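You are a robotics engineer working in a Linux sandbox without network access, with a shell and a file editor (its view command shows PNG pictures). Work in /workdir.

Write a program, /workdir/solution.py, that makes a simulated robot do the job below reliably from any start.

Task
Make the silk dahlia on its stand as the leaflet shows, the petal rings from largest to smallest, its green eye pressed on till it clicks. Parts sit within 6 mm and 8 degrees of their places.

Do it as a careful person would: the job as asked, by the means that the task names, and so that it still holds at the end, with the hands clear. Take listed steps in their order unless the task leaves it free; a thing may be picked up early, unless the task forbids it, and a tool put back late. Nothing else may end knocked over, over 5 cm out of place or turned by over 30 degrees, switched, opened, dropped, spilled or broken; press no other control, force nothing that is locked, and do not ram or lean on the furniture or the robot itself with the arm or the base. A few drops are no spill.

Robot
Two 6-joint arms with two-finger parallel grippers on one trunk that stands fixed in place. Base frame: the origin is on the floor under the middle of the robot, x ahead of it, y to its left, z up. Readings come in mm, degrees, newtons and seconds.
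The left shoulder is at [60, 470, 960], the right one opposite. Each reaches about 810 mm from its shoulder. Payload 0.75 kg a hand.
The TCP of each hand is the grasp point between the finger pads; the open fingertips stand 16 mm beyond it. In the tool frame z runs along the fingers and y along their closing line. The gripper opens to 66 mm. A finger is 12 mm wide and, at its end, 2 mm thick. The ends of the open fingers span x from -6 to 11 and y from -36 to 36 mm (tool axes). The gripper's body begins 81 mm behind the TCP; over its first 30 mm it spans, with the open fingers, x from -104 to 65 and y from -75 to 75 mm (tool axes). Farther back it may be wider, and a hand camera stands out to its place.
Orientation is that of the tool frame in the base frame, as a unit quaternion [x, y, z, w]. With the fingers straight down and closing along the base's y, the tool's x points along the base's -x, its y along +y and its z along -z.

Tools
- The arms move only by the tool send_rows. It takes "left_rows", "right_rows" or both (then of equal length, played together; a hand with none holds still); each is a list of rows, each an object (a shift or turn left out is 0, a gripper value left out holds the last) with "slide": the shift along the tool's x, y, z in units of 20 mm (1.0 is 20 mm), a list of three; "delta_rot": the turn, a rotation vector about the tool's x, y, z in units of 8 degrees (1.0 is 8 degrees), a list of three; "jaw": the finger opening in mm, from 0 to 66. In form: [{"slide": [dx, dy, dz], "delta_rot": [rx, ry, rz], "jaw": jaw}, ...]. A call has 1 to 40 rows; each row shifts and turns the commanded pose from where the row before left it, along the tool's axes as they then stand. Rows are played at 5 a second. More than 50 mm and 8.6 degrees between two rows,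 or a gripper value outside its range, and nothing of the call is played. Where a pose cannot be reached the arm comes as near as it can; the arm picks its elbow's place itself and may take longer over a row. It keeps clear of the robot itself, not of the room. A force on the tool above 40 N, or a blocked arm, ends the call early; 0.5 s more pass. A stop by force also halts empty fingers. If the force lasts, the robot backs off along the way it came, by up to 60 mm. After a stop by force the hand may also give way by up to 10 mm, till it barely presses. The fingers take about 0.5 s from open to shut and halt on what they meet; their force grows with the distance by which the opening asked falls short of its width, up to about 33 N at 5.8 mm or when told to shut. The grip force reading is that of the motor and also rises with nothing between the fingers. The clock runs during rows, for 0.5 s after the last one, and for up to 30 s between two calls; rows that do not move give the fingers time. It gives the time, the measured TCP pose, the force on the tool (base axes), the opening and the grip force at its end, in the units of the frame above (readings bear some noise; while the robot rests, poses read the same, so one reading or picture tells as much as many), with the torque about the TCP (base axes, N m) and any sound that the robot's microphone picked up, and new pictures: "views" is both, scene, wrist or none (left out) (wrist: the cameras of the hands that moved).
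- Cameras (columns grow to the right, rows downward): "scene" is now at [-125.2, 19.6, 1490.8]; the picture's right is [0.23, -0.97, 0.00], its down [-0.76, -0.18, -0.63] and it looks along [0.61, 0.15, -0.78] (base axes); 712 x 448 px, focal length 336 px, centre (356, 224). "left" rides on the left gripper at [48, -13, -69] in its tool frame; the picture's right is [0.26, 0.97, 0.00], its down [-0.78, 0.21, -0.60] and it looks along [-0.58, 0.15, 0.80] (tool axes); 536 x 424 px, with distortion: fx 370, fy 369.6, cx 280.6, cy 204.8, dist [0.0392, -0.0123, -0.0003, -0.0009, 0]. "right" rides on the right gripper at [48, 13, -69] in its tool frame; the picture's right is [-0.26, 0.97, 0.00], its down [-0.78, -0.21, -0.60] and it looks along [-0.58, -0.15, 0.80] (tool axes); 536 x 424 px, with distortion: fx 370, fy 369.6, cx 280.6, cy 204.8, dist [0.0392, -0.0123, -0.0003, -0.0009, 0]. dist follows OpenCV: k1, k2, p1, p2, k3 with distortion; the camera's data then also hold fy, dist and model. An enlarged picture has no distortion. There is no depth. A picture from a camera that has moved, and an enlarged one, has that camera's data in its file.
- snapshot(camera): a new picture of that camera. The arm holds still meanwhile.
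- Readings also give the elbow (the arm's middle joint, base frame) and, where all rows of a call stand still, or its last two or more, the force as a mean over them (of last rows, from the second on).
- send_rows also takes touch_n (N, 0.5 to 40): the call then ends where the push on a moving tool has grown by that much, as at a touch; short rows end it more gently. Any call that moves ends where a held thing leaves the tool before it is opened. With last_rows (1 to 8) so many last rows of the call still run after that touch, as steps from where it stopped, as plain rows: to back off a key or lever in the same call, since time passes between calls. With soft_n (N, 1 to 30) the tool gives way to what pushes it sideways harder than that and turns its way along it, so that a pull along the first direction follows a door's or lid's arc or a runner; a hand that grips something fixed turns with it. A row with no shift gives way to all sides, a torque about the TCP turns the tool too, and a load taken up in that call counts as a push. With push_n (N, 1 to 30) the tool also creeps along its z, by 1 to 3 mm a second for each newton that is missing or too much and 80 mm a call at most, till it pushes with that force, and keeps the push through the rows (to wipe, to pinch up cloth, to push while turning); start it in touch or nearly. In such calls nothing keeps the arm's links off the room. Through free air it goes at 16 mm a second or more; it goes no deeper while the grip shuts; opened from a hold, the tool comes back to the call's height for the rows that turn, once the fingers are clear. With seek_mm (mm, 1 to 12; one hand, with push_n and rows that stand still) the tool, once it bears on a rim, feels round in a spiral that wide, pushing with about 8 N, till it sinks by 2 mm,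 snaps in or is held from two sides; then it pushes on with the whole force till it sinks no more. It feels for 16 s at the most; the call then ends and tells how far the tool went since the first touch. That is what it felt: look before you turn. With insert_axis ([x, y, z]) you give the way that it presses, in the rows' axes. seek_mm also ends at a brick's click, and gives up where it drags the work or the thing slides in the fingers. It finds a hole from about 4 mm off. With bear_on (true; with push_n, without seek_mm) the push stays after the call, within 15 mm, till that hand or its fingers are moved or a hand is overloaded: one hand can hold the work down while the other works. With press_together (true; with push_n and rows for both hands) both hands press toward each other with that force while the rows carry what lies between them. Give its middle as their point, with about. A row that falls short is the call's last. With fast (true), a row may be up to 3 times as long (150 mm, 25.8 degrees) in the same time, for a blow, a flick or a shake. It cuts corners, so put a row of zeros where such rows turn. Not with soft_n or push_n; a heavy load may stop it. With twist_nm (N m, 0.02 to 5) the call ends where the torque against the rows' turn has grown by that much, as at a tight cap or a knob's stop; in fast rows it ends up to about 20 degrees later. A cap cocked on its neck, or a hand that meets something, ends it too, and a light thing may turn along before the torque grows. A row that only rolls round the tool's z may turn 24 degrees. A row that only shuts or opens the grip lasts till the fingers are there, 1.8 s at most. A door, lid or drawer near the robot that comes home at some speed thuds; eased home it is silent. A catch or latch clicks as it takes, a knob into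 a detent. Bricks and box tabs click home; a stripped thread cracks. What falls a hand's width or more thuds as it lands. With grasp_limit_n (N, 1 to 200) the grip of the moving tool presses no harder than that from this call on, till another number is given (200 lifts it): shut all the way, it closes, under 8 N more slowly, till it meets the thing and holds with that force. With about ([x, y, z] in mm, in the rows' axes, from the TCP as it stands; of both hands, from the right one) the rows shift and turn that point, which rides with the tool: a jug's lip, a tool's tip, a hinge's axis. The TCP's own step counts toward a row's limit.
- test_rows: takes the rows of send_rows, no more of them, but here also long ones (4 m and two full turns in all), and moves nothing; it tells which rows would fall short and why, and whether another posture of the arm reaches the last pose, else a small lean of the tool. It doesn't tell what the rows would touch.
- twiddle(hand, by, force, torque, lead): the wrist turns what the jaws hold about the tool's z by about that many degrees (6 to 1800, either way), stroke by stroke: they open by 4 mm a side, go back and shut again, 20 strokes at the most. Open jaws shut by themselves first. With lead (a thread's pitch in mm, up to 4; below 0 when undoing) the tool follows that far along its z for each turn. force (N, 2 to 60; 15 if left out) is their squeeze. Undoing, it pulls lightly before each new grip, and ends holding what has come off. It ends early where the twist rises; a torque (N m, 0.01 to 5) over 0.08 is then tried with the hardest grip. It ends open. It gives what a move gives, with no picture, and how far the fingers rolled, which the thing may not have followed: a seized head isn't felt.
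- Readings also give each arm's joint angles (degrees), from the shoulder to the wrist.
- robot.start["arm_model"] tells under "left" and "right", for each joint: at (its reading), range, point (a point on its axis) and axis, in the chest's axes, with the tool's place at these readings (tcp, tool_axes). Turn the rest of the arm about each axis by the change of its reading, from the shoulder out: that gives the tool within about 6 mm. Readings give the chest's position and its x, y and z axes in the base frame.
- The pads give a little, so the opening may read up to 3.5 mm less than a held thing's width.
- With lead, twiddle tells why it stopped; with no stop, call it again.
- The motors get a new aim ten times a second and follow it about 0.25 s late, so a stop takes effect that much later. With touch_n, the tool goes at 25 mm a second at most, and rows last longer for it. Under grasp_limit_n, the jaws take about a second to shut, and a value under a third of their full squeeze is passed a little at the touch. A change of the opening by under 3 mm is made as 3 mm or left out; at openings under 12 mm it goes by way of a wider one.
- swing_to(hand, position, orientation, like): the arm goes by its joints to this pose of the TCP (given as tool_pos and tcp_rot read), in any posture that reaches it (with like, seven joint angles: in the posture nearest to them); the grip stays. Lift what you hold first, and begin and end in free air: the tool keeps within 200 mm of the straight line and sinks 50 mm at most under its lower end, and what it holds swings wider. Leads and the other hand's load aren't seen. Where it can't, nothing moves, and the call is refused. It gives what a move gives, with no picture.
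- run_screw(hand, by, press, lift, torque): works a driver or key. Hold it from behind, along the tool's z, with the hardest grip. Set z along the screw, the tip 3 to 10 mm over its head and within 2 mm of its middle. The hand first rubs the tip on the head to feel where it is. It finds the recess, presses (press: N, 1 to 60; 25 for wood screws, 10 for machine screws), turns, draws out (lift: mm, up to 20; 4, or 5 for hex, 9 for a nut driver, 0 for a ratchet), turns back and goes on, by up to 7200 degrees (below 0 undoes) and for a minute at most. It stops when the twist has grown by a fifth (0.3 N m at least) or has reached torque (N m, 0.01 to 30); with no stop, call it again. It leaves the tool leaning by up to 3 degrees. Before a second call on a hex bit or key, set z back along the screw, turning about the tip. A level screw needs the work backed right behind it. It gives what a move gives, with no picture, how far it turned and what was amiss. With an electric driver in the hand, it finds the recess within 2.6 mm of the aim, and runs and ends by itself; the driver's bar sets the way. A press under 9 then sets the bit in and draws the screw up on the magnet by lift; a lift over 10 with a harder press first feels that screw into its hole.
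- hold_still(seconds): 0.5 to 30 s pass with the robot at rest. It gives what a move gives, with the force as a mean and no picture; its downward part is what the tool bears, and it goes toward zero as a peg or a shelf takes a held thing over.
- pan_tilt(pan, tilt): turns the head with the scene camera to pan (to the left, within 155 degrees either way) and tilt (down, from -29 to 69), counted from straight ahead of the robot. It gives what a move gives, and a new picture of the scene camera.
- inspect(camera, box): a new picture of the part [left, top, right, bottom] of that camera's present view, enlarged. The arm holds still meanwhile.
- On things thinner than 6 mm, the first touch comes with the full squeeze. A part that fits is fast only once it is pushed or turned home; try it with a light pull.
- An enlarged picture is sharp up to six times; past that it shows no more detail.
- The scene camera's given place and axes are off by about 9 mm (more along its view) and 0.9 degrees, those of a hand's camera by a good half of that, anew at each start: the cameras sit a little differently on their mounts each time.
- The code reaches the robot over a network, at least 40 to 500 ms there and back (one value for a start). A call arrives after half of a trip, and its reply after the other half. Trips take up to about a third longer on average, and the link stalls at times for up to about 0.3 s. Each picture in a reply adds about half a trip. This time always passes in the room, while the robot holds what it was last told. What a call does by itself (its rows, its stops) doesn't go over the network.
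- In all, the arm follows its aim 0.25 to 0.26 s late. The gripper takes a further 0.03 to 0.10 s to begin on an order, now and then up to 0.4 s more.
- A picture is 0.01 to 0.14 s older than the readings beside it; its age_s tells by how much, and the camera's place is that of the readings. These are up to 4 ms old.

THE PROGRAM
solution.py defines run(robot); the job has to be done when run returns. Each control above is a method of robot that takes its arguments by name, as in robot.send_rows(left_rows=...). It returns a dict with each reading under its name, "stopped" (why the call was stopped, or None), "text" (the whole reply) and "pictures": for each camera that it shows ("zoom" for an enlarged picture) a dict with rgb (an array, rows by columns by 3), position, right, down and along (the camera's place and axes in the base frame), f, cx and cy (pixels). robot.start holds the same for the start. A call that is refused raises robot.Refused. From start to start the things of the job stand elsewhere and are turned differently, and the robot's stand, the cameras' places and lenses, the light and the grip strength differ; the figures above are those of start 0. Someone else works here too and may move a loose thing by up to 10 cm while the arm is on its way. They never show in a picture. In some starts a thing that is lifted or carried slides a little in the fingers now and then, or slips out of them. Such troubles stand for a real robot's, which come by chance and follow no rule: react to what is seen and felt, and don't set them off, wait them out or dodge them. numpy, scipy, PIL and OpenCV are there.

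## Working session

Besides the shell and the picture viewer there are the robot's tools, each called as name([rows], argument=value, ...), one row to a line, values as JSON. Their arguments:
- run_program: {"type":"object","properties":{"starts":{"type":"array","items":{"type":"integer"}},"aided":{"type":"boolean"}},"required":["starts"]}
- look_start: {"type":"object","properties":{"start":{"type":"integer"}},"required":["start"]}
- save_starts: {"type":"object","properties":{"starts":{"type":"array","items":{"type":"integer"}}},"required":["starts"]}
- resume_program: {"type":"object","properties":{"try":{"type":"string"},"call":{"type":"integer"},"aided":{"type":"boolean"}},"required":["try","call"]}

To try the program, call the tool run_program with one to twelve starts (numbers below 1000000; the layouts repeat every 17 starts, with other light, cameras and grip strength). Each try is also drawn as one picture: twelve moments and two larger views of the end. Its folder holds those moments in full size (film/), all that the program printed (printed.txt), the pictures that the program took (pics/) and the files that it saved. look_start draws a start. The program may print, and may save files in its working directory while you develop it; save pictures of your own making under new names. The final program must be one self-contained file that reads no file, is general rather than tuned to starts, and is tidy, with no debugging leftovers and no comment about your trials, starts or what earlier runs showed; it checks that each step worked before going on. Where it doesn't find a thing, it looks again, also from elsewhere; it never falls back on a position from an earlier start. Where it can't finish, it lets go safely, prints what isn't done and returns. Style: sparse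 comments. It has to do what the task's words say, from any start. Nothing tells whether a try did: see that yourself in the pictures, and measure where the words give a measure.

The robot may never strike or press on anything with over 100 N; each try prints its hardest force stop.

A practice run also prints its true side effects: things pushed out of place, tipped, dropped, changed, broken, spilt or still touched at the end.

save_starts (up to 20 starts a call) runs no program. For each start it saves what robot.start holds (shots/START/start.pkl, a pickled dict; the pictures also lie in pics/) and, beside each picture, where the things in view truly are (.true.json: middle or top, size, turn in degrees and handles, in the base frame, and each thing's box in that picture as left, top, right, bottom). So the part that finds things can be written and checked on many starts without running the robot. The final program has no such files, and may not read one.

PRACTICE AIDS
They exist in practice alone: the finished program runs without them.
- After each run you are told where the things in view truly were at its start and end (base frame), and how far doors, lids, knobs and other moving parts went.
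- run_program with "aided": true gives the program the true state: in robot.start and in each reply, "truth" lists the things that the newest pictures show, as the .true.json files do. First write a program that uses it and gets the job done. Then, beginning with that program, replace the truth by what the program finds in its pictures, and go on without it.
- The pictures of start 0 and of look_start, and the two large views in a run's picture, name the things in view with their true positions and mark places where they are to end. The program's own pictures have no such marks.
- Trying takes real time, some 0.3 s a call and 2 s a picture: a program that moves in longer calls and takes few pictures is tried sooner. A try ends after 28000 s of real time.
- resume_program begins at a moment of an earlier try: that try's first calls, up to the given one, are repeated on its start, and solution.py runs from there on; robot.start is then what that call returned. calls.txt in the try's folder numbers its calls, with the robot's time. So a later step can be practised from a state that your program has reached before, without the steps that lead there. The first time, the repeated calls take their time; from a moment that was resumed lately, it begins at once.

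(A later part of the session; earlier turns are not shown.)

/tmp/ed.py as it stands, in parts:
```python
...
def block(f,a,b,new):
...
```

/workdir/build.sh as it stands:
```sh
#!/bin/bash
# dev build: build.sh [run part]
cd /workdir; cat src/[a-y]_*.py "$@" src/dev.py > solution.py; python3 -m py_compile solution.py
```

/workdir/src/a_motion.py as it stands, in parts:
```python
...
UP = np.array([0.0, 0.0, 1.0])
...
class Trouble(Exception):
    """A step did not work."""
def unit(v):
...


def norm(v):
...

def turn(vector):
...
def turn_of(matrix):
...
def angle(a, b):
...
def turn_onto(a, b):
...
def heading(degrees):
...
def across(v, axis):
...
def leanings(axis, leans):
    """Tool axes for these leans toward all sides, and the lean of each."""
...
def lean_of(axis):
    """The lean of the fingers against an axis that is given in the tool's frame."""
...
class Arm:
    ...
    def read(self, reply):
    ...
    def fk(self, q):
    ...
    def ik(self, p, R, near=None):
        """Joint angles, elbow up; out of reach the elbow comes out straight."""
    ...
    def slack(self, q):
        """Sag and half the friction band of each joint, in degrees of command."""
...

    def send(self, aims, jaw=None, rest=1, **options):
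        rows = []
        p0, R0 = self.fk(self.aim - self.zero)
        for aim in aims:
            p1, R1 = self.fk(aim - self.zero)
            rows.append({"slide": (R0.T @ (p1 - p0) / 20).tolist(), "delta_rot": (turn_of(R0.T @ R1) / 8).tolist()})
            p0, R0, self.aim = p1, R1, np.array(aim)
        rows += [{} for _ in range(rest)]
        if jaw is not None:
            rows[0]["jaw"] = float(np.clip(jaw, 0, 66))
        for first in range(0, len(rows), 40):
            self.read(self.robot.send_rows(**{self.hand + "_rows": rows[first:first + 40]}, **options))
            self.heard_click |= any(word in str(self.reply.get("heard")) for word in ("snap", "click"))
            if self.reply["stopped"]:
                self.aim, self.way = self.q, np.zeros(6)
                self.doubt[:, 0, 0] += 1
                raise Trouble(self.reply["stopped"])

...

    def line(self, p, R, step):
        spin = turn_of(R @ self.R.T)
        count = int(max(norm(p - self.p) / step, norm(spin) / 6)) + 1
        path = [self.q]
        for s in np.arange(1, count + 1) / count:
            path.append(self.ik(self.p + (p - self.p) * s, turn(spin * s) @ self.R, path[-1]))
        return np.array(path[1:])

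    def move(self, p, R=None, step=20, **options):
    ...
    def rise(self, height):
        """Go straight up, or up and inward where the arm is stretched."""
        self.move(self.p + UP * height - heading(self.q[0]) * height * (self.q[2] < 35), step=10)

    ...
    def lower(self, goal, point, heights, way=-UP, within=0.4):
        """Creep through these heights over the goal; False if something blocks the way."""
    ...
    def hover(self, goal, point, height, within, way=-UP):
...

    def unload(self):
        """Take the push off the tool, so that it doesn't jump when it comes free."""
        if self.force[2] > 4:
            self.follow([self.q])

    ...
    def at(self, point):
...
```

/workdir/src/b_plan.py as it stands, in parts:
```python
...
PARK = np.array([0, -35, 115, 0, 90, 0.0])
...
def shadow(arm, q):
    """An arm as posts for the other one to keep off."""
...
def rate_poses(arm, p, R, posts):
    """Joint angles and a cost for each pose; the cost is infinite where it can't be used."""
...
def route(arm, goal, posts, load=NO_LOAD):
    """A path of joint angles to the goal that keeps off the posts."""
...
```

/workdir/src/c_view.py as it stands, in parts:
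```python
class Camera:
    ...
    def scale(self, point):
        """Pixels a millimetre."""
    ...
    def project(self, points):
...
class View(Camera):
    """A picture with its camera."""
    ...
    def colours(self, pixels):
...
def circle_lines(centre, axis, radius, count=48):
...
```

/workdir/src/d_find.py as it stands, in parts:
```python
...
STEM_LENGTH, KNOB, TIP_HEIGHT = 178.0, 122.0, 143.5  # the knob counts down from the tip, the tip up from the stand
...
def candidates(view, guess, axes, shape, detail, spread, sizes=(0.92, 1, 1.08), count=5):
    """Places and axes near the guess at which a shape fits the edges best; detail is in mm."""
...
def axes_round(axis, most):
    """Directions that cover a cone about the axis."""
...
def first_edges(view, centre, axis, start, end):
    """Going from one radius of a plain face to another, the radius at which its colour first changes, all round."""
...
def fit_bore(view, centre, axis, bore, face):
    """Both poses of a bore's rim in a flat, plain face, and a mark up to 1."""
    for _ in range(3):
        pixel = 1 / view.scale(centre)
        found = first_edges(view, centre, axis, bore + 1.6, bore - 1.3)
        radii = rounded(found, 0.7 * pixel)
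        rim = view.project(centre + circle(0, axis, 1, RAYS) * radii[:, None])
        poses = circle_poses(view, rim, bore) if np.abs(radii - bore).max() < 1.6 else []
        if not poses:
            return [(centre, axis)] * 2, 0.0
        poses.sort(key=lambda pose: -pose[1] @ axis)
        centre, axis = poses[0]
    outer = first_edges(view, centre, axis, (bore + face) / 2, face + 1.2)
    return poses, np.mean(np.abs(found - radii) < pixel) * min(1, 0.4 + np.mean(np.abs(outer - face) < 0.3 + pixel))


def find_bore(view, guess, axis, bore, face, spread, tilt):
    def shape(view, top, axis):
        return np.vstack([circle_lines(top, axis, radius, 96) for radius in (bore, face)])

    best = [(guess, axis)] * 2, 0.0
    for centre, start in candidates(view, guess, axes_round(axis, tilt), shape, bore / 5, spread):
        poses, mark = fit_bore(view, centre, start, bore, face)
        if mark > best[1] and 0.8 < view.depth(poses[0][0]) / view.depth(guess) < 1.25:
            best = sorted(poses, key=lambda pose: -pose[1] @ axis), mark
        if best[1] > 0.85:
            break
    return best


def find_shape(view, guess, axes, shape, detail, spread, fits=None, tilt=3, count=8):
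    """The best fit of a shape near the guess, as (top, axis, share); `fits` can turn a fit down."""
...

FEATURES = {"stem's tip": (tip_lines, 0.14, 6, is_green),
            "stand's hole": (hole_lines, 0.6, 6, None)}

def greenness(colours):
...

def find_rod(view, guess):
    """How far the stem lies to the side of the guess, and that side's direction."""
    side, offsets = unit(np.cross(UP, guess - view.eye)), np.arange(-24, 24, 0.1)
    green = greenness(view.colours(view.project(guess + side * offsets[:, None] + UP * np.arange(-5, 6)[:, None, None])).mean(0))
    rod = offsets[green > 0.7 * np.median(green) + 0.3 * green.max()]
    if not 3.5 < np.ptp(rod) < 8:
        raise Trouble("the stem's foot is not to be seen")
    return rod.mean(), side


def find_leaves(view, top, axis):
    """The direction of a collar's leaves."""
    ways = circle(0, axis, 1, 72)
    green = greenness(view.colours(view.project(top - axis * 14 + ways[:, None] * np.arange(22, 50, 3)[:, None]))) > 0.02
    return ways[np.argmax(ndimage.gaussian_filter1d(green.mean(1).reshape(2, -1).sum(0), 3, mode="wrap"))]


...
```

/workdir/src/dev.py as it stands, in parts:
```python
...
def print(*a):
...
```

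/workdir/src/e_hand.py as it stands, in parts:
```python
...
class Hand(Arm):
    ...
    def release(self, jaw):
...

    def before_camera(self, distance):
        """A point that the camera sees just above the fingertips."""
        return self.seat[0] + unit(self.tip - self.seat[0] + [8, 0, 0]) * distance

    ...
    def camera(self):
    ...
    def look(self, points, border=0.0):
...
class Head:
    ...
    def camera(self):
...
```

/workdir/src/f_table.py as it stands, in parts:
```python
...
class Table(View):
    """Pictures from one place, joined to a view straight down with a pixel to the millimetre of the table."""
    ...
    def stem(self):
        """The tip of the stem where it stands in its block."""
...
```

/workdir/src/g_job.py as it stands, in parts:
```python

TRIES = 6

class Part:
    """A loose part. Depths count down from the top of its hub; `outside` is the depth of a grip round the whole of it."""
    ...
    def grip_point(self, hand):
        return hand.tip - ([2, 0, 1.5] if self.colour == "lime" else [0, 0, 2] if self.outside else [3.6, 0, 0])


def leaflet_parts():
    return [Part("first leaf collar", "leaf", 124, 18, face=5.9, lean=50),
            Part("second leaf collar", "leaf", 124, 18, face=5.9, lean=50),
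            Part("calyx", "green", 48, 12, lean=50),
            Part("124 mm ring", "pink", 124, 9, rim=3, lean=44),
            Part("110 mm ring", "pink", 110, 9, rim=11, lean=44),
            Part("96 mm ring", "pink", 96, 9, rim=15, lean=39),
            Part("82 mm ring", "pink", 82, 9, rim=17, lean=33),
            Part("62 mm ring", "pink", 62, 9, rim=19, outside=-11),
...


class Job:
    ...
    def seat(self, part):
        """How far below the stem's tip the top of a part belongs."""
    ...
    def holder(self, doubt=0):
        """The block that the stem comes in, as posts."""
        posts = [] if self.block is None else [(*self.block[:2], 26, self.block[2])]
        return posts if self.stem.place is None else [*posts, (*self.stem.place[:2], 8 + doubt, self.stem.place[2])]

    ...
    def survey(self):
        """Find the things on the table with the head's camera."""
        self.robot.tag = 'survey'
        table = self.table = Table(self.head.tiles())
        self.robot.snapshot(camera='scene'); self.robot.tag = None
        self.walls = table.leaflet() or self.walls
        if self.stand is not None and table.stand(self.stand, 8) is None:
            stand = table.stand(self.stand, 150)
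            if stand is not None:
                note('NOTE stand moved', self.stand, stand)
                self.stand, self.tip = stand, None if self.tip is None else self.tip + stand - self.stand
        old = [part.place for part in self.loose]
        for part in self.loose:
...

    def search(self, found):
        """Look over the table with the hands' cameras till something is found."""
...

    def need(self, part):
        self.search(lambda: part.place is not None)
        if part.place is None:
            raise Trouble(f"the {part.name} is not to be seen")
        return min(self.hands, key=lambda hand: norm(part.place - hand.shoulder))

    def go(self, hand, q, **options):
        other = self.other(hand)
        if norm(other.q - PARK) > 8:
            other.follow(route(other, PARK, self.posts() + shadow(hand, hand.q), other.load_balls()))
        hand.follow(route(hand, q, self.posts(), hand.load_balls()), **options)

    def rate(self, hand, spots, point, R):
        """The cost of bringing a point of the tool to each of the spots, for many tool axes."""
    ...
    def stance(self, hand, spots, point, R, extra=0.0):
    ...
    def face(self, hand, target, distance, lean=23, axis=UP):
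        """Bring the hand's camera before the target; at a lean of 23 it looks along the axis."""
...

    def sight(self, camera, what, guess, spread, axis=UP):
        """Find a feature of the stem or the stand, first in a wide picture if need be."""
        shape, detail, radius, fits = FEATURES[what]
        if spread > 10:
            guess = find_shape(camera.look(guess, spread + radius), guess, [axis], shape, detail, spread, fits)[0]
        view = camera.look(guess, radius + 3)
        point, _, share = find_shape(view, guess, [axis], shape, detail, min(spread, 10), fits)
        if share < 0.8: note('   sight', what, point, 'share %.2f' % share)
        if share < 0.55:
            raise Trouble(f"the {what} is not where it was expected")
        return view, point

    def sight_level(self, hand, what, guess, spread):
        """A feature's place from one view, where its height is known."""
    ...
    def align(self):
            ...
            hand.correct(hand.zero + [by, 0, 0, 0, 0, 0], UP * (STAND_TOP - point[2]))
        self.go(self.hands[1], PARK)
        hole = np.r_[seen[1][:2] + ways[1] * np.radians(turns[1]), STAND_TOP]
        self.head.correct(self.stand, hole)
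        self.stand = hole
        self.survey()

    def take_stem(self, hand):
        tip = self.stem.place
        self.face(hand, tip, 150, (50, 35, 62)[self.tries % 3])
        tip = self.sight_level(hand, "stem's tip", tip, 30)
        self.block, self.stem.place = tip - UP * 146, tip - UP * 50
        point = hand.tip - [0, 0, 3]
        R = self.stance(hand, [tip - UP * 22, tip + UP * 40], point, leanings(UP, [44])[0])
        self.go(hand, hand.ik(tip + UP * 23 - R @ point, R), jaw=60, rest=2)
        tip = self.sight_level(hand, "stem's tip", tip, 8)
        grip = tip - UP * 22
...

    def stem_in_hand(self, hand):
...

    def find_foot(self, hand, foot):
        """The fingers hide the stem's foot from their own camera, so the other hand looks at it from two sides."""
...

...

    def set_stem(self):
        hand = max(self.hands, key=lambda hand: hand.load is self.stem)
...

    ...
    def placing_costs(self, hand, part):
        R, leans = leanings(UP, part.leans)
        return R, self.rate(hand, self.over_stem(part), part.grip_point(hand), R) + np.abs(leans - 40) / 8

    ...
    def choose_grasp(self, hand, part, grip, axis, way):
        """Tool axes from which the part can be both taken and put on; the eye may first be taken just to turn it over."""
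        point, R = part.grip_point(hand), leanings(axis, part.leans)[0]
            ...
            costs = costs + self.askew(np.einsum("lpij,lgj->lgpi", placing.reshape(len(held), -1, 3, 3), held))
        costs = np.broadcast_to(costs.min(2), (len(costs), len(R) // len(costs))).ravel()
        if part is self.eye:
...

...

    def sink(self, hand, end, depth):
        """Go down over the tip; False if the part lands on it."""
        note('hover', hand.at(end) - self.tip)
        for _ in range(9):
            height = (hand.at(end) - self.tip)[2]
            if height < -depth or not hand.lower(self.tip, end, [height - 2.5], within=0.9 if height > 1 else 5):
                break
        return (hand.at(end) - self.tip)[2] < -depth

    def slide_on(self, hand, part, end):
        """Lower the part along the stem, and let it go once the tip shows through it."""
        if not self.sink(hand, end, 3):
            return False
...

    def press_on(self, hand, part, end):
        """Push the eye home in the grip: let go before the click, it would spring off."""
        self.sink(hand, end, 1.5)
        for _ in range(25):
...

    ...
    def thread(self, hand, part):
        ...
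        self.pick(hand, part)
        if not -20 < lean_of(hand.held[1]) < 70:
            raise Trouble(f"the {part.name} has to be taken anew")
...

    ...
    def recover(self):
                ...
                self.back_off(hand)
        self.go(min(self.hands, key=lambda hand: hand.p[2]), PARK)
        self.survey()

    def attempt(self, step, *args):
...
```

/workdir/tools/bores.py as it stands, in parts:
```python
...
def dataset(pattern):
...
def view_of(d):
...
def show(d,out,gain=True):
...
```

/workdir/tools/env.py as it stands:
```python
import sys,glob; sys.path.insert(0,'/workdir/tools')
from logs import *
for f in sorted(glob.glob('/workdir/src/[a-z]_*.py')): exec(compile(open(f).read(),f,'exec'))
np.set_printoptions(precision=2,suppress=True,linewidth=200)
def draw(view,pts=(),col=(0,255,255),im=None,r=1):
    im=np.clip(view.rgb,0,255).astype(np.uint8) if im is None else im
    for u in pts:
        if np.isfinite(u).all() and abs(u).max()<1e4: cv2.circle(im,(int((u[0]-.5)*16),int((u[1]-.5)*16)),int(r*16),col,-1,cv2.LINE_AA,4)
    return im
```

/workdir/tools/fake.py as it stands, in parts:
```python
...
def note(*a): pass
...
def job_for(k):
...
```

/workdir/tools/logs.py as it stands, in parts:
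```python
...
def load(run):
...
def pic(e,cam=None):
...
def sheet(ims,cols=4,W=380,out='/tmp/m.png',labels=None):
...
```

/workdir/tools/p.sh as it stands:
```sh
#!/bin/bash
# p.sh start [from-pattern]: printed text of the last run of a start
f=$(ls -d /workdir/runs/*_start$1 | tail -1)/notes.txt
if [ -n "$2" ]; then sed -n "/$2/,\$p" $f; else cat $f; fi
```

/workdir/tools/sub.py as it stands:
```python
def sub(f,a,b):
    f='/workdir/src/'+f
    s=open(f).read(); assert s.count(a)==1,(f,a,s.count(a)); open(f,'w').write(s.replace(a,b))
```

View /tmp/m.png

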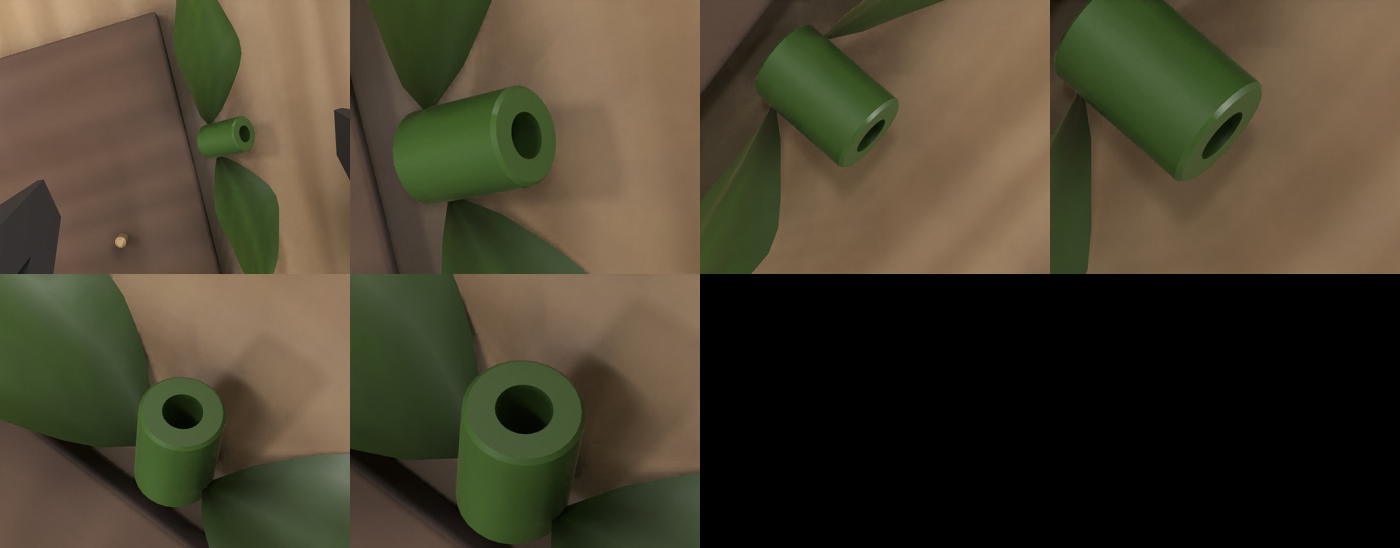

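```bash
cd /workdir && python3 - <<'E'
exec(open('/workdir/tools/fake.py').read())
axis=unit([0.76, 0.03, 0.65]); top=np.array([588.2,-156,758.5])
job,n=job_for(13); part=job.parts[1]
leans=np.arange(100,-101,-10)
for hand in job.hands[1:]:
    point=part.grip_point(hand); R=leanings(axis,leans)[0]; g=top-axis*6
    for way in (axis,UP):
        c=job.rate(hand,[g,g+way*40],point,R); print('pick',dict(zip(leans.tolist(),c.reshape(len(leans),-1).min(1).round(1).tolist())))
E
```

```text
pick {100: inf, 90: 2.6, 80: 1.4, 70: 1.2, 60: 4.5, 50: inf, 40: inf, 30: inf, 20: inf, 10: inf, 0: inf, -10: inf, -20: inf, -30: inf, -40: inf, -50: inf, -60: 2.0, -70: 0.3, -80: 1.0, -90: 2.9, -100: inf}
pick {100: inf, 90: 2.3, 80: 1.2, 70: 1.0, 60: 1.6, 50: 8.8, 40: inf, 30: inf, 20: inf, 10: inf, 0: inf, -10: inf, -20: inf, -30: inf, -40: inf, -50: 5.8, -60: 0.4, -70: 0.2, -80: 0.8, -90: 2.7, -100: inf}
```

```bash
cd /workdir && tools/p.sh 35 "'calyx'" | head -12; python3 tools/tr.py runs/041_start35 280 296 calyx | cut -c1-130; python3 - <<'E'
exec(open('/workdir/tools/env.py').read())
s,L=load('runs/041_start35')
ims=[pic(e)['rgb'] for e in L if e['n'] in (273,274,275,276,277,283,284,285,286) and e['r']['pictures']]
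tiles=[View(pic(e)) for e in L if 296<e['n']<313 and e['tag']=='survey' and e['call']=='inspect']
t=Table(tiles); ims.append(np.clip(t.rgb,0,255).astype(np.uint8)[:400,400:900])
sheet(ims,4,350)
for e in L[410:]: 
    if e['call']!='inspect': print(e['n'],e['call'],[ (k,len(v)) for k,v in e['args'].items() if k.endswith('rows')],e['r'].get('left_joint angles'),e['r'].get('right_joint angles'))
E
```

```text
== put_on ['calyx']
  [263]    view [ 1.98  7.12 -1.04] tilt 2 17 mark 0.95
  [266]    view [ 1.86  7.3  -0.64] tilt 0 73 mark 0.99
  [278] at [-0.22 -0.88  0.34] up -0.4 [-3.2 -1.   1.5] True tilt 0 lean 35
  [280] in hand [ 2.68 -0.17 12.62] moved 0.7 turned 0.2 lean 34.8 side 0.5 seen 34.2 2.9 mark 0.95 12.5
  [282] in hand [ 2.81 -0.13 12.42] moved 0.2 turned 0.0 lean 34.8 side 0.5 seen 35.0 2.6 mark 0.96 12.5
  [286] TROUBLE the calyx sits badly in the fingers
  [291] set down calyx [ 414.5  -161.5   746.65] tilt 5
  [312] NOTE stand moved [395.73 -24.07 780.  ] [364.83 -26.16 780.  ]
  [314]    sight stem's tip [374.59 -26.43 925.49] share 0.46
  [314] TROUBLE the stem's tip is not where it was expected
  [331]    sight stem's tip [376.5  -27.08 924.41] share 0.51
280 inspect ([464, -255, 755], 2)
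281 r [472.1, -259.0, 799.1] w 12.5 13.6 [5.0, 1.7, -2.5]  ([461, -255, 780], 2)
282 inspect ([461, -255, 780], 2)
283 r [402.9, -30.8, 989.9] w 12.5 14.2 [-4.6, -3.3, 0.0]  ([396, -22, 968], 1)
284 inspect ([396, -22, 968], 1)
285 inspect ([396, -22, 968], 1)
286 inspect ([396, -22, 968], 1)
287 l [261.7, 468.3, 1095.9] w 60.2 0.2 [-0.3, 1.2, -0.6]  ([396, -22, 968], 1)
288 l [261.7, 468.3, 1095.9] w 60.2 0.1 [-1.1, -0.5, -0.1]  ([396, -22, 968], 1)
289 l [261.4, 469.4, 1127.1] w 60.2 0.1 [-1.6, 1.0, -3.1]  ([396, -22, 968], 1)
290 r [403.4, -30.5, 990.1] w 12.5 13.6 [-3.0, -1.8, 0.1]  ([397, -22, 968], 1)
291 r [404.2, -33.4, 1024.6] w 12.5 14.1 [-7.6, -5.9, -4.2]  ([398, -24, 1002], 1)
292 l [264.4, 472.9, 1092.7] w 60.2 0.1 [2.0, 0.5, 2.7]  ([398, -24, 1003], 1)
293 r [429.2, -161.2, 812.1] w 12.5 14.0 [1.3, 1.9, 1.9]  ([421, -160, 792], 4)
294 r [427.9, -161.7, 783.2] w 12.5 14.0 [1.6, 0.2, 0.5]  ([419, -161, 763], 4)
295 r [425.2, -161.4, 774.6] w 12.5 14.2 [-3.2, -1.3, 0.5]  ([416, -161, 755], 4)
296 r [425.0, -161.4, 774.5] w 12.5 14.2 [-3.3, -3.3, 1.7]  ([416, -161, 755], 4)
411 send_rows [('left_rows', 33)] [65.9, 46.9, 0.0, 35.7, -21.3, 92.5, -105.5] [-0.4, -34.7, 0.0, 112.9, 2.8, 91.5, 4.4]
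413 send_rows [('left_rows', 2)] [65.9, 46.9, 0.0, 35.6, -21.3, 92.5, -105.5] [-0.4, -34.7, 0.0, 112.9, 2.8, 91.5, 4.4]
414 send_rows [('left_rows', 2)] [65.9, 47.0, 0.0, 35.6, -21.3, 92.5, -105.5] [-0.4, -34.7, 0.0, 112.9, 2.8, 91.5, 4.4]
415 send_rows [('left_rows', 6)] [65.9, 53.5, 0.0, 15.9, -21.8, 104.4, -110.9] [-0.5, -34.7, 0.0, 112.9, 2.8, 91.5, 4.4]
416 send_rows [('right_rows', 2)] [65.9, 53.5, 0.0, 15.9, -21.8, 104.4, -110.9] [-0.5, -34.7, 0.0, 112.9, 2.8, 91.5, 4.4]
417 send_rows [('right_rows', 6)] [65.8, 54.1, 0.0, 14.7, -21.8, 105.0, -111.1] [-0.8, -33.0, 0.0, 104.7, 2.9, 98.2, 4.3]
418 send_rows [('left_rows', 34)] [65.8, 54.1, 0.0, 14.7, -21.8, 105.0, -111.1] [-0.8, -32.9, 0.0, 104.6, 2.9, 98.3, 4.3]
419 send_rows [('right_rows', 15)] [65.8, 54.3, 0.0, 14.4, -21.8, 105.1, -111.2] [-11.4, 45.5, 0.0, 69.3, 4.7, 80.6, 8.0]
420 send_rows [('right_rows', 6)] [65.8, 54.3, 0.0, 14.3, -21.9, 105.2, -111.2] [-10.6, 48.6, 0.0, 69.3, 4.5, 78.0, 8.4]
421 send_rows [('right_rows', 3)] [65.8, 54.3, 0.0, 14.3, -21.9, 105.2, -111.2] [-10.4, 48.9, 0.0, 69.3, 4.6, 77.4, 8.5]
422 send_rows [('right_rows', 3)] [65.8, 54.3, 0.0, 14.2, -21.9, 105.2, -111.2] [-10.4, 49.4, 0.0, 69.2, 4.4, 76.9, 8.5]
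423 send_rows [('right_rows', 3)] [65.8, 54.4, 0.0, 14.2, -21.9, 105.2, -111.2] [-10.4, 49.8, 0.0, 69.2, 4.1, 76.7, 8.5]
424 send_rows [('right_rows', 2)] [65.8, 54.4, 0.0, 14.2, -21.9, 105.2, -111.2] [-10.4, 50.1, 0.0, 69.2, 4.6, 76.5, 8.5]
425 send_rows [('right_rows', 2)] [65.8, 54.4, 0.0, 14.1, -21.9, 105.2, -111.2] [-10.3, 50.1, 0.0, 69.2, 4.2, 76.5, 8.5]
426 send_rows [('right_rows', 2)] [65.8, 54.4, 0.0, 14.1, -21.9, 105.2, -111.2] [-10.3, 50.3, 0.0, 69.2, 4.2, 76.7, 8.5]
427 send_rows [('right_rows', 2)] [65.8, 54.4, 0.0, 14.1, -21.9, 105.2, -111.2] [-10.3, 50.3, 0.0, 69.2, 4.2, 76.7, 8.5]
428 send_rows [('right_rows', 2)] [65.8, 54.5, 0.0, 14.1, -21.9, 105.3, -111.2] [-10.3, 50.4, 0.0, 69.2, 4.1, 76.6, 8.6]
429 send_rows [('right_rows', 6)] [65.8, 54.5, 0.0, 14.0, -21.9, 105.3, -111.2] [-10.2, 46.9, 0.0, 68.7, 4.0, 80.7, 9.0]
430 send_rows [('left_rows', 40)] [86.5, -8.2, 0.0, 123.4, -20.5, 65.7, -174.9] [-10.2, 46.8, 0.0, 68.6, 4.0, 80.7, 9.0]
431 send_rows [('left_rows', 14)] [76.7, 29.0, 0.0, 71.1, -21.0, 78.4, -119.0] [-10.2, 46.7, 0.0, 68.5, 4.0, 80.8, 9.0]
432 send_rows [('right_rows', 14)] [76.7, 29.2, 0.0, 70.9, -21.0, 78.4, -118.8] [-0.4, -35.7, 0.0, 115.1, 2.9, 90.7, 3.6]
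439 snapshot [] None None
442 send_rows [('right_rows', 6)] [76.7, 29.2, 0.0, 70.8, -21.0, 78.5, -118.8] [-0.5, -33.7, 0.0, 106.7, 2.9, 97.2, 3.7]
443 send_rows [('right_rows', 4)] [76.7, 29.3, 0.0, 70.8, -21.0, 78.5, -118.8] [-1.2, -35.0, 0.0, 114.3, 2.9, 90.7, 3.1]
```

View /tmp/m.png

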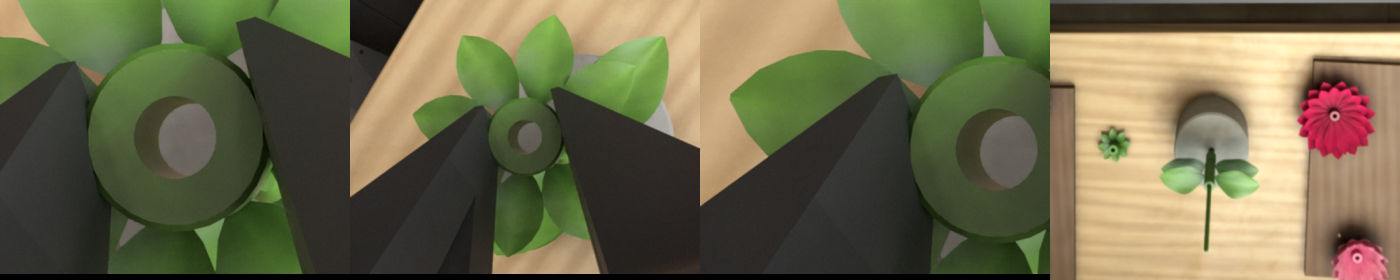

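```bash
cd /workdir && python3 - <<'E'
exec(open('/workdir/tools/bores.py').read())
s,L=load('runs/041_start35')
for n in (415,418,430,431):
    e=L[n-1]; t=e['r']['text']; print(n,[l for l in t.split('\n') if not l.startswith(('left_','right_','chest','head'))], e['r']['left_tool_pos'],{k:v for k,v in e['r'].items() if k not in('text','pictures','truth') and not k.startswith(('left_','right_','chest'))})
    print([np.round(r.get('slide',0),2).tolist() for r in e['args']['left_rows'][:4]])
D=[d for d in dataset('runs/041_start35') if 283<d['n']<287]
for d in D:
    v=view_of(d); print(d['n'],d['out'][1],d['a'])
d=D[0]; v=view_of(d)
for c,a in candidates(v,d['a'][0],axes_round(d['a'][1],28),lambda view,top,axis:np.vstack([circle_lines(top,axis,r,96) for r in (3,6.4)]),.6,6):
    f=first_edges(v,c,a,4.6,1.7); print(c-d['a'][0],angle(a,UP),fit_bore(v,c,a,3,6.4)[1],f[::8])
E
```

```text
415 ['t: 692.5', "left joints allow a turn about the tool's z of: [0.0, 0.0]"] [360.3, -24.5, 1010.4] {'stopped': None, 't': 692.5, "left joints allow a turn about the tool's z of": [0.0, 0.0], 'head pan, tilt': [-0.1, 49.9]}
[[0.03, -0.01, -0.04], [0.16, -0.0, -0.41], [0.16, -0.0, -0.41], [0.16, 0.0, -0.41]]
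418 ['t: 696.9', 'left hand out of reach, approached as far as the arm can: row 1 (row 1: the arm is stretched; short by 22.0 mm and 2.0 degrees)', "left joints allow a turn about the tool's z of: [60.0, -280.0]"] [360.6, -24.6, 1010.4] {'stopped': None, 't': 696.9, 'left hand out of reach, approached as far as the arm can': 'row 1 (row 1: the arm is stretched; short by 22.0 mm and 2.0 degrees)', "left joints allow a turn about the tool's z of": [60.0, -280.0], 'head pan, tilt': [-0.1, 49.9]}
[[0.31, 0.01, -0.92], [0.94, -0.62, -0.22], [0.94, -0.59, -0.22], [0.95, -0.56, -0.22]]
430 ['t: 718.1', 'left hand out of reach, approached as far as the arm can: row 13 (row 13: joint 6 at its end (1 is at the shoulder); short by 20.0 mm and 6.0 degrees)', "left joints allow a turn about the tool's z of: [0.0, -350.0]"] [141.2, 185.1, 948.7] {'stopped': None, 't': 718.1, 'left hand out of reach, approached as far as the arm can': 'row 13 (row 13: joint 6 at its end (1 is at the shoulder); short by 20.0 mm and 6.0 degrees)', "left joints allow a turn about the tool's z of": [0.0, -350.0], 'head pan, tilt': [-0.1, 49.9]}
[[-1.07, -0.41, -0.43], [-1.13, -0.36, -0.36], [-1.18, -0.3, -0.29], [-1.22, -0.24, -0.22]]
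431 ['t: 721.8', "left joints allow a turn about the tool's z of: [50.0, -290.0]"] [243.5, -0.9, 953.7] {'stopped': None, 't': 721.8, "left joints allow a turn about the tool's z of": [50.0, -290.0], 'head pan, tilt': [-0.1, 49.9]}
[[0.9, -0.12, -0.05], [0.89, -0.1, -0.03], [0.88, -0.07, -0.0], [0.87, -0.04, 0.02]]
284 0.0 (array([394.4 , -24.72, 972.74]), array([-0.,  0.,  1.]), 3.0, 6.4, 6, 28)
285 0.2163953993055556 (array([394.08, -24.24, 972.87]), array([-0.,  0.,  1.]), 3.0, 6.4, 16, 56)
286 0.0 (array([386.41, -28.23, 974.56]), array([-0.8 ,  0.08,  0.6 ]), 3.0, 6.4, 6, 14)
[-0.41 -0.05 -7.99] 28.124515972579058 0.0 [2.93 2.77 3.05 4.47 3.98 3.49 3.15 2.94 2.79 2.7  2.7  2.72 2.76 2.81 2.84 4.45 2.92 3.01 3.14 3.32 3.66 4.06 4.51 3.06]
```

```bash
cd /workdir && python3 - <<'E'
exec(open('/workdir/tools/env.py').read())
import collections
s,L=load('runs/041_start35')
def pose(e): return np.array(e['r']['left_tool_pos']),Rotation.from_quat(e['r']['left_tcp_rot']).as_matrix()
def play(p,R,rows):
    for r in rows: p=p+R@np.array(r.get('slide',[0,0,0]))*20; R=R@turn(np.array(r.get('delta_rot',[0,0,0]))*8)
    return p,R
p,R=play(*pose(L[429]),L[430]['args']['left_rows']); print('431 from measured',p-pose(L[430])[0],turn_of(R.T@pose(L[430])[1]))
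p,R=play(*pose(L[417]),L[429]['args']['left_rows'][:13]); print('430 from measured',p-pose(L[429])[0],turn_of(R.T@pose(L[429])[1]))
for run in sorted(glob.glob('runs/04*')):
    s,L=load(run)
    for e in L:
        for k in e['r']:
            if 'reach' in k: print(run,e['n'],k[:5],e['r'][k])
E
```

```text
431 from measured [ 3.84  1.27 -1.59] [-0.31 -0.08  1.05]
430 from measured [-1.56 16.18 -1.22] [ 1.48 -0.66 -6.01]
runs/041_start35 418 left  row 1 (row 1: the arm is stretched; short by 22.0 mm and 2.0 degrees)
runs/041_start35 430 left  row 13 (row 13: joint 6 at its end (1 is at the shoulder); short by 20.0 mm and 6.0 degrees)
```

```bash
cd /workdir && python3 - <<'E'
import sys; sys.path.insert(0,'tools')
from sub import sub
sub('d_find.py','''    for centre, start in candidates(view, guess, axes_round(axis, tilt), shape, bore / 5, spread):
''','''    found = candidates(view, guess, axes_round(axis, tilt), shape, bore / 5, spread)
    for centre, start in [*found, (guess, axis), *((centre, axis) for centre, _ in found)]:
''')
sub('d_find.py','bore + 1.6, bore - 1.3)','bore + 1.9, bore - 1.3)')
sub('d_find.py','.max() < 1.6 else []','.max() < 2.2 else []')
E
cat > tools/chk_bores.py <<'E'
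exec(open('/workdir/tools/bores.py').read())
ch=[];n=0
for run in sorted(glob.glob(sys.argv[1])):
    for d in dataset(run):
        out=find_bore(view_of(d),*d['a']); n+=1
        o=d['out']; dv=view_of(d); px=norm(dv.project(out[0][0][0])-dv.project(o[0][0][0]))/dv.scale(o[0][0][0])
        if abs(out[1]-o[1])>0.2 or (px>0.3 and max(out[1],o[1])>.35):
            ch.append((show(d,out),f"{d['run'][5:8]}/{d['run'][-2:]} {d['n']} {o[1]:.2f}>{out[1]:.2f}"))
print(n,len(ch))
if ch: sheet([c[0] for c in ch[:40]],8,175,labels=[c[1] for c in ch[:40]])
E
time python3 tools/chk_bores.py 'runs/041*'
```

```text
931 7
real	3m31.334s
user	3m30.668s
sys	0m0.714s
```

View /tmp/m.png

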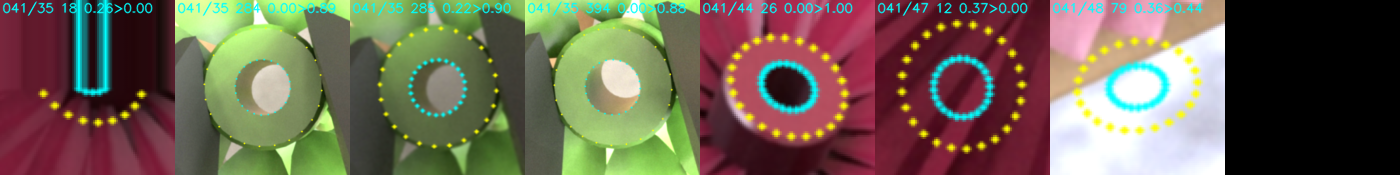

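```bash
cd /workdir && python3 - <<'E'
import sys; sys.path.insert(0,'tools')
from sub import sub
m='a_motion.py'; g='g_job.py'
s=open('src/a_motion.py').read()
a=s.index('    def send(self'); b=s.index('    def line(self')
s=s[:a]+'''    def rows(self, start, goal):
        """The fewest rows from one aim to another, and the aim after each."""
        count = int(np.abs(goal - start).max() / 12)
        while True:
            count += 1
            aims = np.linspace(start, goal, count + 1)
            p, R = self.fk(aims - self.zero)
            slides = np.einsum("nji,nj->ni", R[:-1], np.diff(p, axis=0))
            turns = turn_of(np.swapaxes(R[:-1], 1, 2) @ R[1:])
            if norm(slides).max() < 46 and norm(turns).max() < 8.3:
                return [({"slide": (slide / 20).tolist(), "delta_rot": (spin / 8).tolist()}, aim)
                        for slide, spin, aim in zip(slides, turns, aims[1:])]

    def send(self, aims, jaw=None, rest=1, **options):
        aims = [self.aim, *aims]
        steps = [step for pair in zip(aims, aims[1:]) for step in self.rows(*pair)] + [({}, aims[-1]) for _ in range(rest)]
        if jaw is not None:
            steps[0][0]["jaw"] = float(np.clip(jaw, 0, 66))
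        for first in range(0, len(steps), 40):
            rows, aims = zip(*steps[first:first + 40])
            self.read(self.robot.send_rows(**{self.hand + "_rows": list(rows)}, **options))
            self.aim = aims[-1]
            self.heard_click |= any(word in str(self.reply.get("heard")) for word in ("snap", "click"))
            if self.reply["stopped"] or "out of reach" in self.reply["text"]:
                self.aim, self.way = self.q, np.zeros(6)
                self.doubt[:, 0, 0] += 1
                raise Trouble(self.reply["stopped"] or "the arm fell short of a pose")

    def follow(self, path, jaw=None, **options):
        """Go through joint angles; each joint's command leads by its friction."""
        start, path = self.q, np.array(path)
        ways = np.diff(np.vstack([start, path]), axis=0)
        ways = np.clip(ways * len(path) / [0.03, 0.03, 0.04, 0.1, 0.1, 0.1], -1, 1)
        aims = []
        for q, way in zip([start, *path], [ways[0], *ways]):
            sag, band = self.slack(q)
            aims.append(q + sag + band * way)
        self.way = ways[-1]
        self.send(aims, jaw, **options)
        self.learn(path[-1] - self.q, ways[-1], norm(path[-1] - start))

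    def learn(self, short, way, travel):
        """Update each joint's sag and friction; a stretched arm tells little about them."""
        bend = np.sin(np.radians(np.clip(1.5 * (self.q[2] - self.crook), 3, 90)))
        noise = np.array([0.1, 0.1 / bend, 0.18 / bend, 0.4, 0.3 / bend, 0.4]) ** 2
        for j in range(6):
            self.doubt[j] += np.diag([0.03 ** 2 + min(0.008 * travel, 0.3) ** 2, 0.01 ** 2])
            if abs(way[j]) == 1:
                h = np.array([1, way[j]])
                gain = self.doubt[j] @ h / (h @ self.doubt[j] @ h + noise[j])
                self.fix[j] += gain * np.clip(short[j], -2, 2)
                self.doubt[j] -= np.outer(gain, h @ self.doubt[j])

'''+s[b:]
open('src/a_motion.py','w').write(s)
sub(m,'''        """Go straight up, or up and inward where the arm is stretched."""
        self.move(self.p + UP * height - heading(self.q[0]) * height * (self.q[2] < 35), step=10)''',
'''        """Go straight up, and inward as far as the arm's length calls for."""
        goals = self.p + UP * height - heading(self.q[0]) * np.linspace(0, 2 * height, 15)[:, None]
        self.move(goals[np.argmax(np.minimum(self.ik(goals, self.R)[:, 2], 21))], step=10)''')
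sub('e_hand.py','''    def before_camera(self''','''    def parking(self):
        """Out of the way; with a load farther from the shoulder."""
        return PARK + [0, 25, -25, 0, 0, 0] if self.load else PARK

    def before_camera(self''')
sub(g,'''        if norm(other.q - PARK) > 8:
            other.follow(route(other, PARK, self''','''        if norm(other.q - other.parking()) > 8:
            other.follow(route(other, other.parking(), self''')
sub(g,'''        self.go(min(self.hands, key=lambda hand: hand.p[2]), PARK)
        self.survey()
''','''        self.survey()
        if self.head.doubt < 20:
            self.follow_stand()
''')
sub(g,'''        self.go(self.hands[1], PARK)
        hole''','''        hole''')
sub(g,'''        self.robot.tag = 'survey'
''','''        hand = min(self.hands, key=lambda hand: hand.p[2])
        self.go(hand, hand.parking())
        self.robot.tag = 'survey'
''')
sub(g,'''        if self.stand is not None and table.stand(self.stand, 8) is None:
            stand = table.stand(self.stand, 150)
            if stand is not None:
                note('NOTE stand moved', self.stand, stand)
                self.stand, self.tip = stand, None if self.tip is None else self.tip + stand - self.stand
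''','')
sub(g,'''    def search(self, found):''','''    def follow_stand(self):
        """Where the head's camera shows the stand elsewhere, a hand's camera decides."""
        seen = self.table.stand(self.stand, 130)
        if seen is not None and norm(seen - self.stand) > 10:
            what, old = ("stand's hole", self.stand) if self.tip is None else ("stem's tip", self.tip)
            hand = min(self.hands, key=lambda hand: (hand.load is not None, norm(seen - hand.shoulder)))
            self.face(hand, old + seen - self.stand, 220, 40)
            shift = self.sight_level(hand, what, old + seen - self.stand, 45) - old
            note('NOTE stand moved', seen - self.stand, shift)
            if norm(shift) > 7:
                self.stand, self.tip = self.stand + shift, None if self.tip is None else self.tip + shift

    def search(self, found):''')
sub(g,'''        self.search(lambda: part.place is not None)
        if part.place is None:
            raise Trouble(f"the {part.name} is not to be seen")
        return min(self.hands, key=lambda hand: norm(part.place - hand.shoulder))''',
'''        """Find a part; gives the hand to take it, the farther one where the nearer keeps failing."""
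        if part.place is None:
            self.survey()
        self.search(lambda: part.place is not None)
        if part.place is None:
            raise Trouble(f"the {part.name} is not to be seen")
        near, far = sorted(self.hands, key=lambda hand: norm(part.place - hand.shoulder))
        return far if self.tries % 4 == 3 and norm((part.place - far.shoulder)[:2]) < 690 else near''')
sub(g,'TRIES = 6','TRIES = 8')
sub(g,'(*self.block[:2], 26, self.block[2])','(*self.block[:2], 22, self.block[2])')
sub(g,'''        self.block, self.stem.place = tip - UP * 146, tip - UP * 50
        point = hand.tip - [0, 0, 3]
        R = self.stance(hand, [tip - UP * 22, tip + UP * 40], point, leanings(UP, [44])[0])
''','''        self.block, self.stem.place = tip - UP * 146, None
        point = hand.tip - [0, 0, 3]
        R = self.stance(hand, [tip - UP * 22, tip + UP * 40], point, leanings(UP, [44])[0])
        self.stem.place = tip
''')
sub(g,'''tip = self.sight_level(hand, "stem's tip", tip, 8)''','''tip = self.sight_level(hand, "stem's tip", tip, 16)''')
sub(g,'def sight(self, camera, what, guess, spread, axis=UP):','def sight(self, hand, what, guess, spread, axis=UP):')
sub(g,'shape, detail, radius, fits = FEATURES[what]','shape, detail, least, fits = FEATURES[what]')
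sub(g,'find_shape(camera.look(guess, spread + radius)','find_shape(hand.look(guess, spread + 6)')
sub(g,'view = camera.look(guess, radius + 3)','view = hand.look(guess, 9)')
sub(g,'if share < 0.55:\n            raise Trouble(f"the {what}','if share < least - 0.15 * (hand.load is self.stem):\n            raise Trouble(f"the {what}')
sub('d_find.py','(tip_lines, 0.14, 6, is_green)','(tip_lines, 0.14, 0.66, is_green)')
sub('d_find.py','(hole_lines, 0.6, 6, None)','(hole_lines, 0.6, 0.5, None)')
sub(g,'face=5.9, lean=50),\n            Part("second leaf collar", "leaf", 124, 18, face=5.9, lean=50)','face=5.9, lean=65),\n            Part("second leaf collar", "leaf", 124, 18, face=5.9, lean=65)')
sub(g,'if self.colour == "lime" else [0, 0, 2]','if self.colour in ("leaf", "lime") else [0, 0, 2]')
sub(g,'''costs = np.broadcast_to(costs.min(2), (len(costs), len(R) // len(costs))).ravel()''','''costs = np.broadcast_to(np.minimum(costs.min(2), 55), (len(costs), len(R) // len(costs))).ravel()''')
sub(g,'''"""Tool axes from which the part can be both taken and put on; the eye may first be taken just to turn it over."""''','''"""Tool axes from which the part can be both taken and put on, else just taken, to be set down better."""''')
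sub(g,'if not -20 < lean_of(hand.held[1]) < 70:','if not -20 < lean_of(hand.held[1]) < 75:')

s=open('src/g_job.py').read()
a=s.index('    def find_foot'); b=s.index("    def set_stem")
s=s[:a]+'''    def find_foot(self, hand):
        """The fingers hide the stem's foot from their own camera, so the other hand looks at it from two sides."""
        other, posts = self.other(hand), self.posts() + shadow(hand, hand.q)
        point, R = other.before_camera(230), leanings(UP, range(55, 81, 5))[0]
        q, cost = rate_poses(other, self.stand - R @ point, R, posts)
        sights = unit(across(R @ (point - other.seat[0]), UP))
        pairs = cost[:, None] + cost + 20 * (sights @ sights.T) ** 2
        if np.isinf(pairs.min()):
            raise Trouble("the stand can't be watched")
        tip, axis = hand.held
        low, sides, offsets = hand.at(tip - axis * (STEM_LENGTH - 25)), [], []
        for k in sorted(np.unravel_index(np.argmin(pairs), pairs.shape), key=lambda k: norm(q[k] - other.q)):
            other.follow(route(other, q[k], posts), jaw=60, rest=2)
            spot = self.sight_level(other, "stand's hole", self.stand, 12) + low - self.stand
            offset, side = find_rod(other.look(spot, 32), spot)
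            sides.append(side[:2])
            offsets.append(offset)
        note('foot', np.linalg.solve(sides, offsets), 'angle %.0f' % angle(*sides))
        hand.held = tip, unit((hand.at(tip) - low - np.r_[np.linalg.solve(sides, offsets), 0]) @ hand.R)
        return tip - hand.held[1] * STEM_LENGTH

    def plant_stem(self, hand):
        axis, end = hand.held[1], self.stem_in_hand(hand)
        R = self.stance(hand, [self.stand + UP * 40, self.stand - UP * 35], end, leanings(UP, [lean_of(axis)])[0])
        R = turn_onto(R @ axis, UP) @ R
        self.go(hand, hand.ik(self.stand + UP * 35 - R @ end, R), rest=2)
        for _ in range(8):
            guess, end = self.stem_in_hand(hand), self.find_foot(hand)
            R = turn_onto(hand.R @ hand.held[1], UP) @ hand.R
            hand.move(self.stand + UP * 18 - R @ end, R, 6)
            if norm(end - guess) < 3:
                hand.lower(self.stand, end, [13, 9, 6, 4])
                hand.hover(self.stand, end, 3, 0.7)
                if self.sink(hand, self.stand, end, 4):
                    hand.lower(self.stand, end, [-9, -15, -21, -26, -30], within=0.9)
                note('planted', hand.at(end) - self.stand, hand.force)
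                if (hand.at(end) - self.stand)[2] < -22:
                    break
                note('MISS')
                hand.move(hand.p + UP * (self.stand[2] + 20 - hand.at(end)[2]), step=8)
        else:
            raise Trouble("the stem doesn't go into the stand")
        hand.release(60)
        self.tip = self.stand + UP * TIP_HEIGHT
        hand.move(hand.p + UP * 45)

'''+s[b:]
open('src/g_job.py','w').write(s)
sub(g,'''    def sink(self, hand, end, depth):
        """Go down over the tip; False if the part lands on it."""
        note('hover', hand.at(end) - self.tip)
        for _ in range(9):
            height = (hand.at(end) - self.tip)[2]
            if height < -depth or not hand.lower(self.tip, end, [height - 2.5], within=0.9 if height > 1 else 5):
                break
        return (hand.at(end) - self.tip)[2] < -depth

''','')
sub(m,'''    def unload(self):''','''    def sink(self, goal, point, depth):
        """Go down past the goal in small steps; False if the load lands there."""
        for _ in range(9):
            height = (self.at(point) - goal)[2]
            if height < -depth or not self.lower(goal, point, [height - 2.5], within=0.9 if height > 1 else 5):
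                break
        return (self.at(point) - goal)[2] < -depth

    def unload(self):''')
sub(g,'self.sink(hand, self.stand, end, 4)','hand.sink(self.stand, end, 4)')
sub(g,'self.sink(hand, end, 3)','hand.sink(self.tip, end, 3)')
sub(g,'self.sink(hand, end, 1.5)','hand.sink(self.tip, end, 1.5)')
s=open('src/d_find.py').read()
a=s.index('def find_rod'); b=s.index("def find_leaves")
s=s[:a]+'''def find_rod(view, guess):
    """How far the stem lies to the side of the guess, and that side's direction."""
    side, offsets = unit(np.cross(UP, guess - view.eye)), np.arange(-30, 30, 0.1)
    green = greenness(view.colours(view.project(guess + side * offsets[:, None] + UP * np.arange(-10, 11)[:, None, None])).mean(0))
    labels, count = ndimage.label(green > 0.6 * np.percentile(green, 30) + 0.4 * green.max())
    runs = [offsets[labels == label] for label in range(1, count + 1)]
    middles = [run.mean() for run in runs if 3.5 < np.ptp(run) < 15]
    if not middles or green.max() < 0.03:
        raise Trouble("the stem's foot is not to be seen")
    return min(middles, key=abs), side


'''+s[b:]
open('src/d_find.py','w').write(s)
E
./build.sh; tools/p.sh 41 "82 mm ring'" | head -12; python3 tools/tr.py runs/041_start41 492 503 ring 82| cut -c1-130
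```

```text
== put_on ['82 mm ring']
  [489]    view [-9.17 -3.54 -6.22] tilt 7 3 mark 1.00
  [492]    view [-9.5  -3.83 -6.89] tilt 3 59 mark 1.00
  [500] at [0.49 0.28 0.01] up 0.3 [-2.4  0.8  2.5] True tilt 0 lean 33
  [501] TROUBLE the 82 mm ring is not in the fingers
  [521]    view [-9.77 -3.4  -6.69] tilt 6 4 mark 1.00
  [524]    view [-9.96 -3.74 -7.37] tilt 0 62 mark 1.00
  [532] at [-0.75 -0.53 -0.14] up -0.3 [-0.8 -0.9  2. ] True tilt 0 lean 33
  [534] in hand [ 3.16 -0.29 13.68] moved 0.6 turned 0.3 lean 32.8 side 0.0 seen 32.3 -0.3 mark 0.85 12.6
  [536] in hand [ 3.29 -0.33 13.46] moved 0.3 turned 0.0 lean 32.8 side 0.0 seen 33.1 -0.4 mark 0.97 12.6
  [538] in hand [ 3.2  -0.29 13.49] moved 0.1 turned 0.0 lean 32.8 side 0.0 seen 32.6 0.5 mark 0.78 12.2
  [544] in hand [ 3.16 -0.29 13.57] moved 0.1 turned 0.0 lean 32.8 side 0.0 seen 32.5 -0.4 mark 0.76 12.2
492 inspect ([360, 418, 754], 3)
493 l [364.0, 414.5, 801.7] w 23.8 0.0 [-3.2, 0.3, 1.7]  ([360, 418, 754], 3)
494 l [369.6, 414.2, 778.7] w 23.8 0.0 [-3.3, 0.3, 0.9]  ([360, 418, 754], 3)
495 inspect ([360, 418, 754], 3)
496 l [368.8, 414.8, 773.6] w 23.8 0.1 [-3.6, 1.7, 1.7]  ([360, 418, 754], 3)
497 l [368.8, 415.0, 769.7] w 23.8 0.1 [-2.3, 0.5, 1.4]  ([360, 418, 754], 3)
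498 l [368.1, 415.1, 766.1] w 23.8 0.0 [-3.2, 0.5, 2.9]  ([360, 418, 754], 3)
499 l [367.7, 415.2, 762.8] w 23.8 0.0 [-3.3, 0.7, 1.4]  ([360, 418, 754], 3)
500 l [367.9, 415.2, 760.0] w 23.8 0.1 [-2.4, 0.8, 2.5]  ([358, 419, 754], 2)
501 l [370.2, 414.8, 760.3] w 0.0 0.7 [1.3, 0.5, 4.6]  ([354, 420, 753], 1)
502 l [370.2, 414.8, 760.3] w 0.0 1.4 [-0.1, -0.5, 4.9]  ([354, 420, 753], 1)
503 l [370.2, 414.8, 760.3] w 22.0 0.0 [-1.8, 0.7, 1.3]  ([355, 420, 754], 6)
```

```bash
cd /workdir && python3 - <<'E'
import sys; sys.path.insert(0,'tools')
from sub import sub
sub('g_job.py','+ np.abs(leans - 40) / 8','+ np.abs(leans - min(40, leans[0] - 5)) / 6')
E
./build.sh
```

```text
(no output)
```

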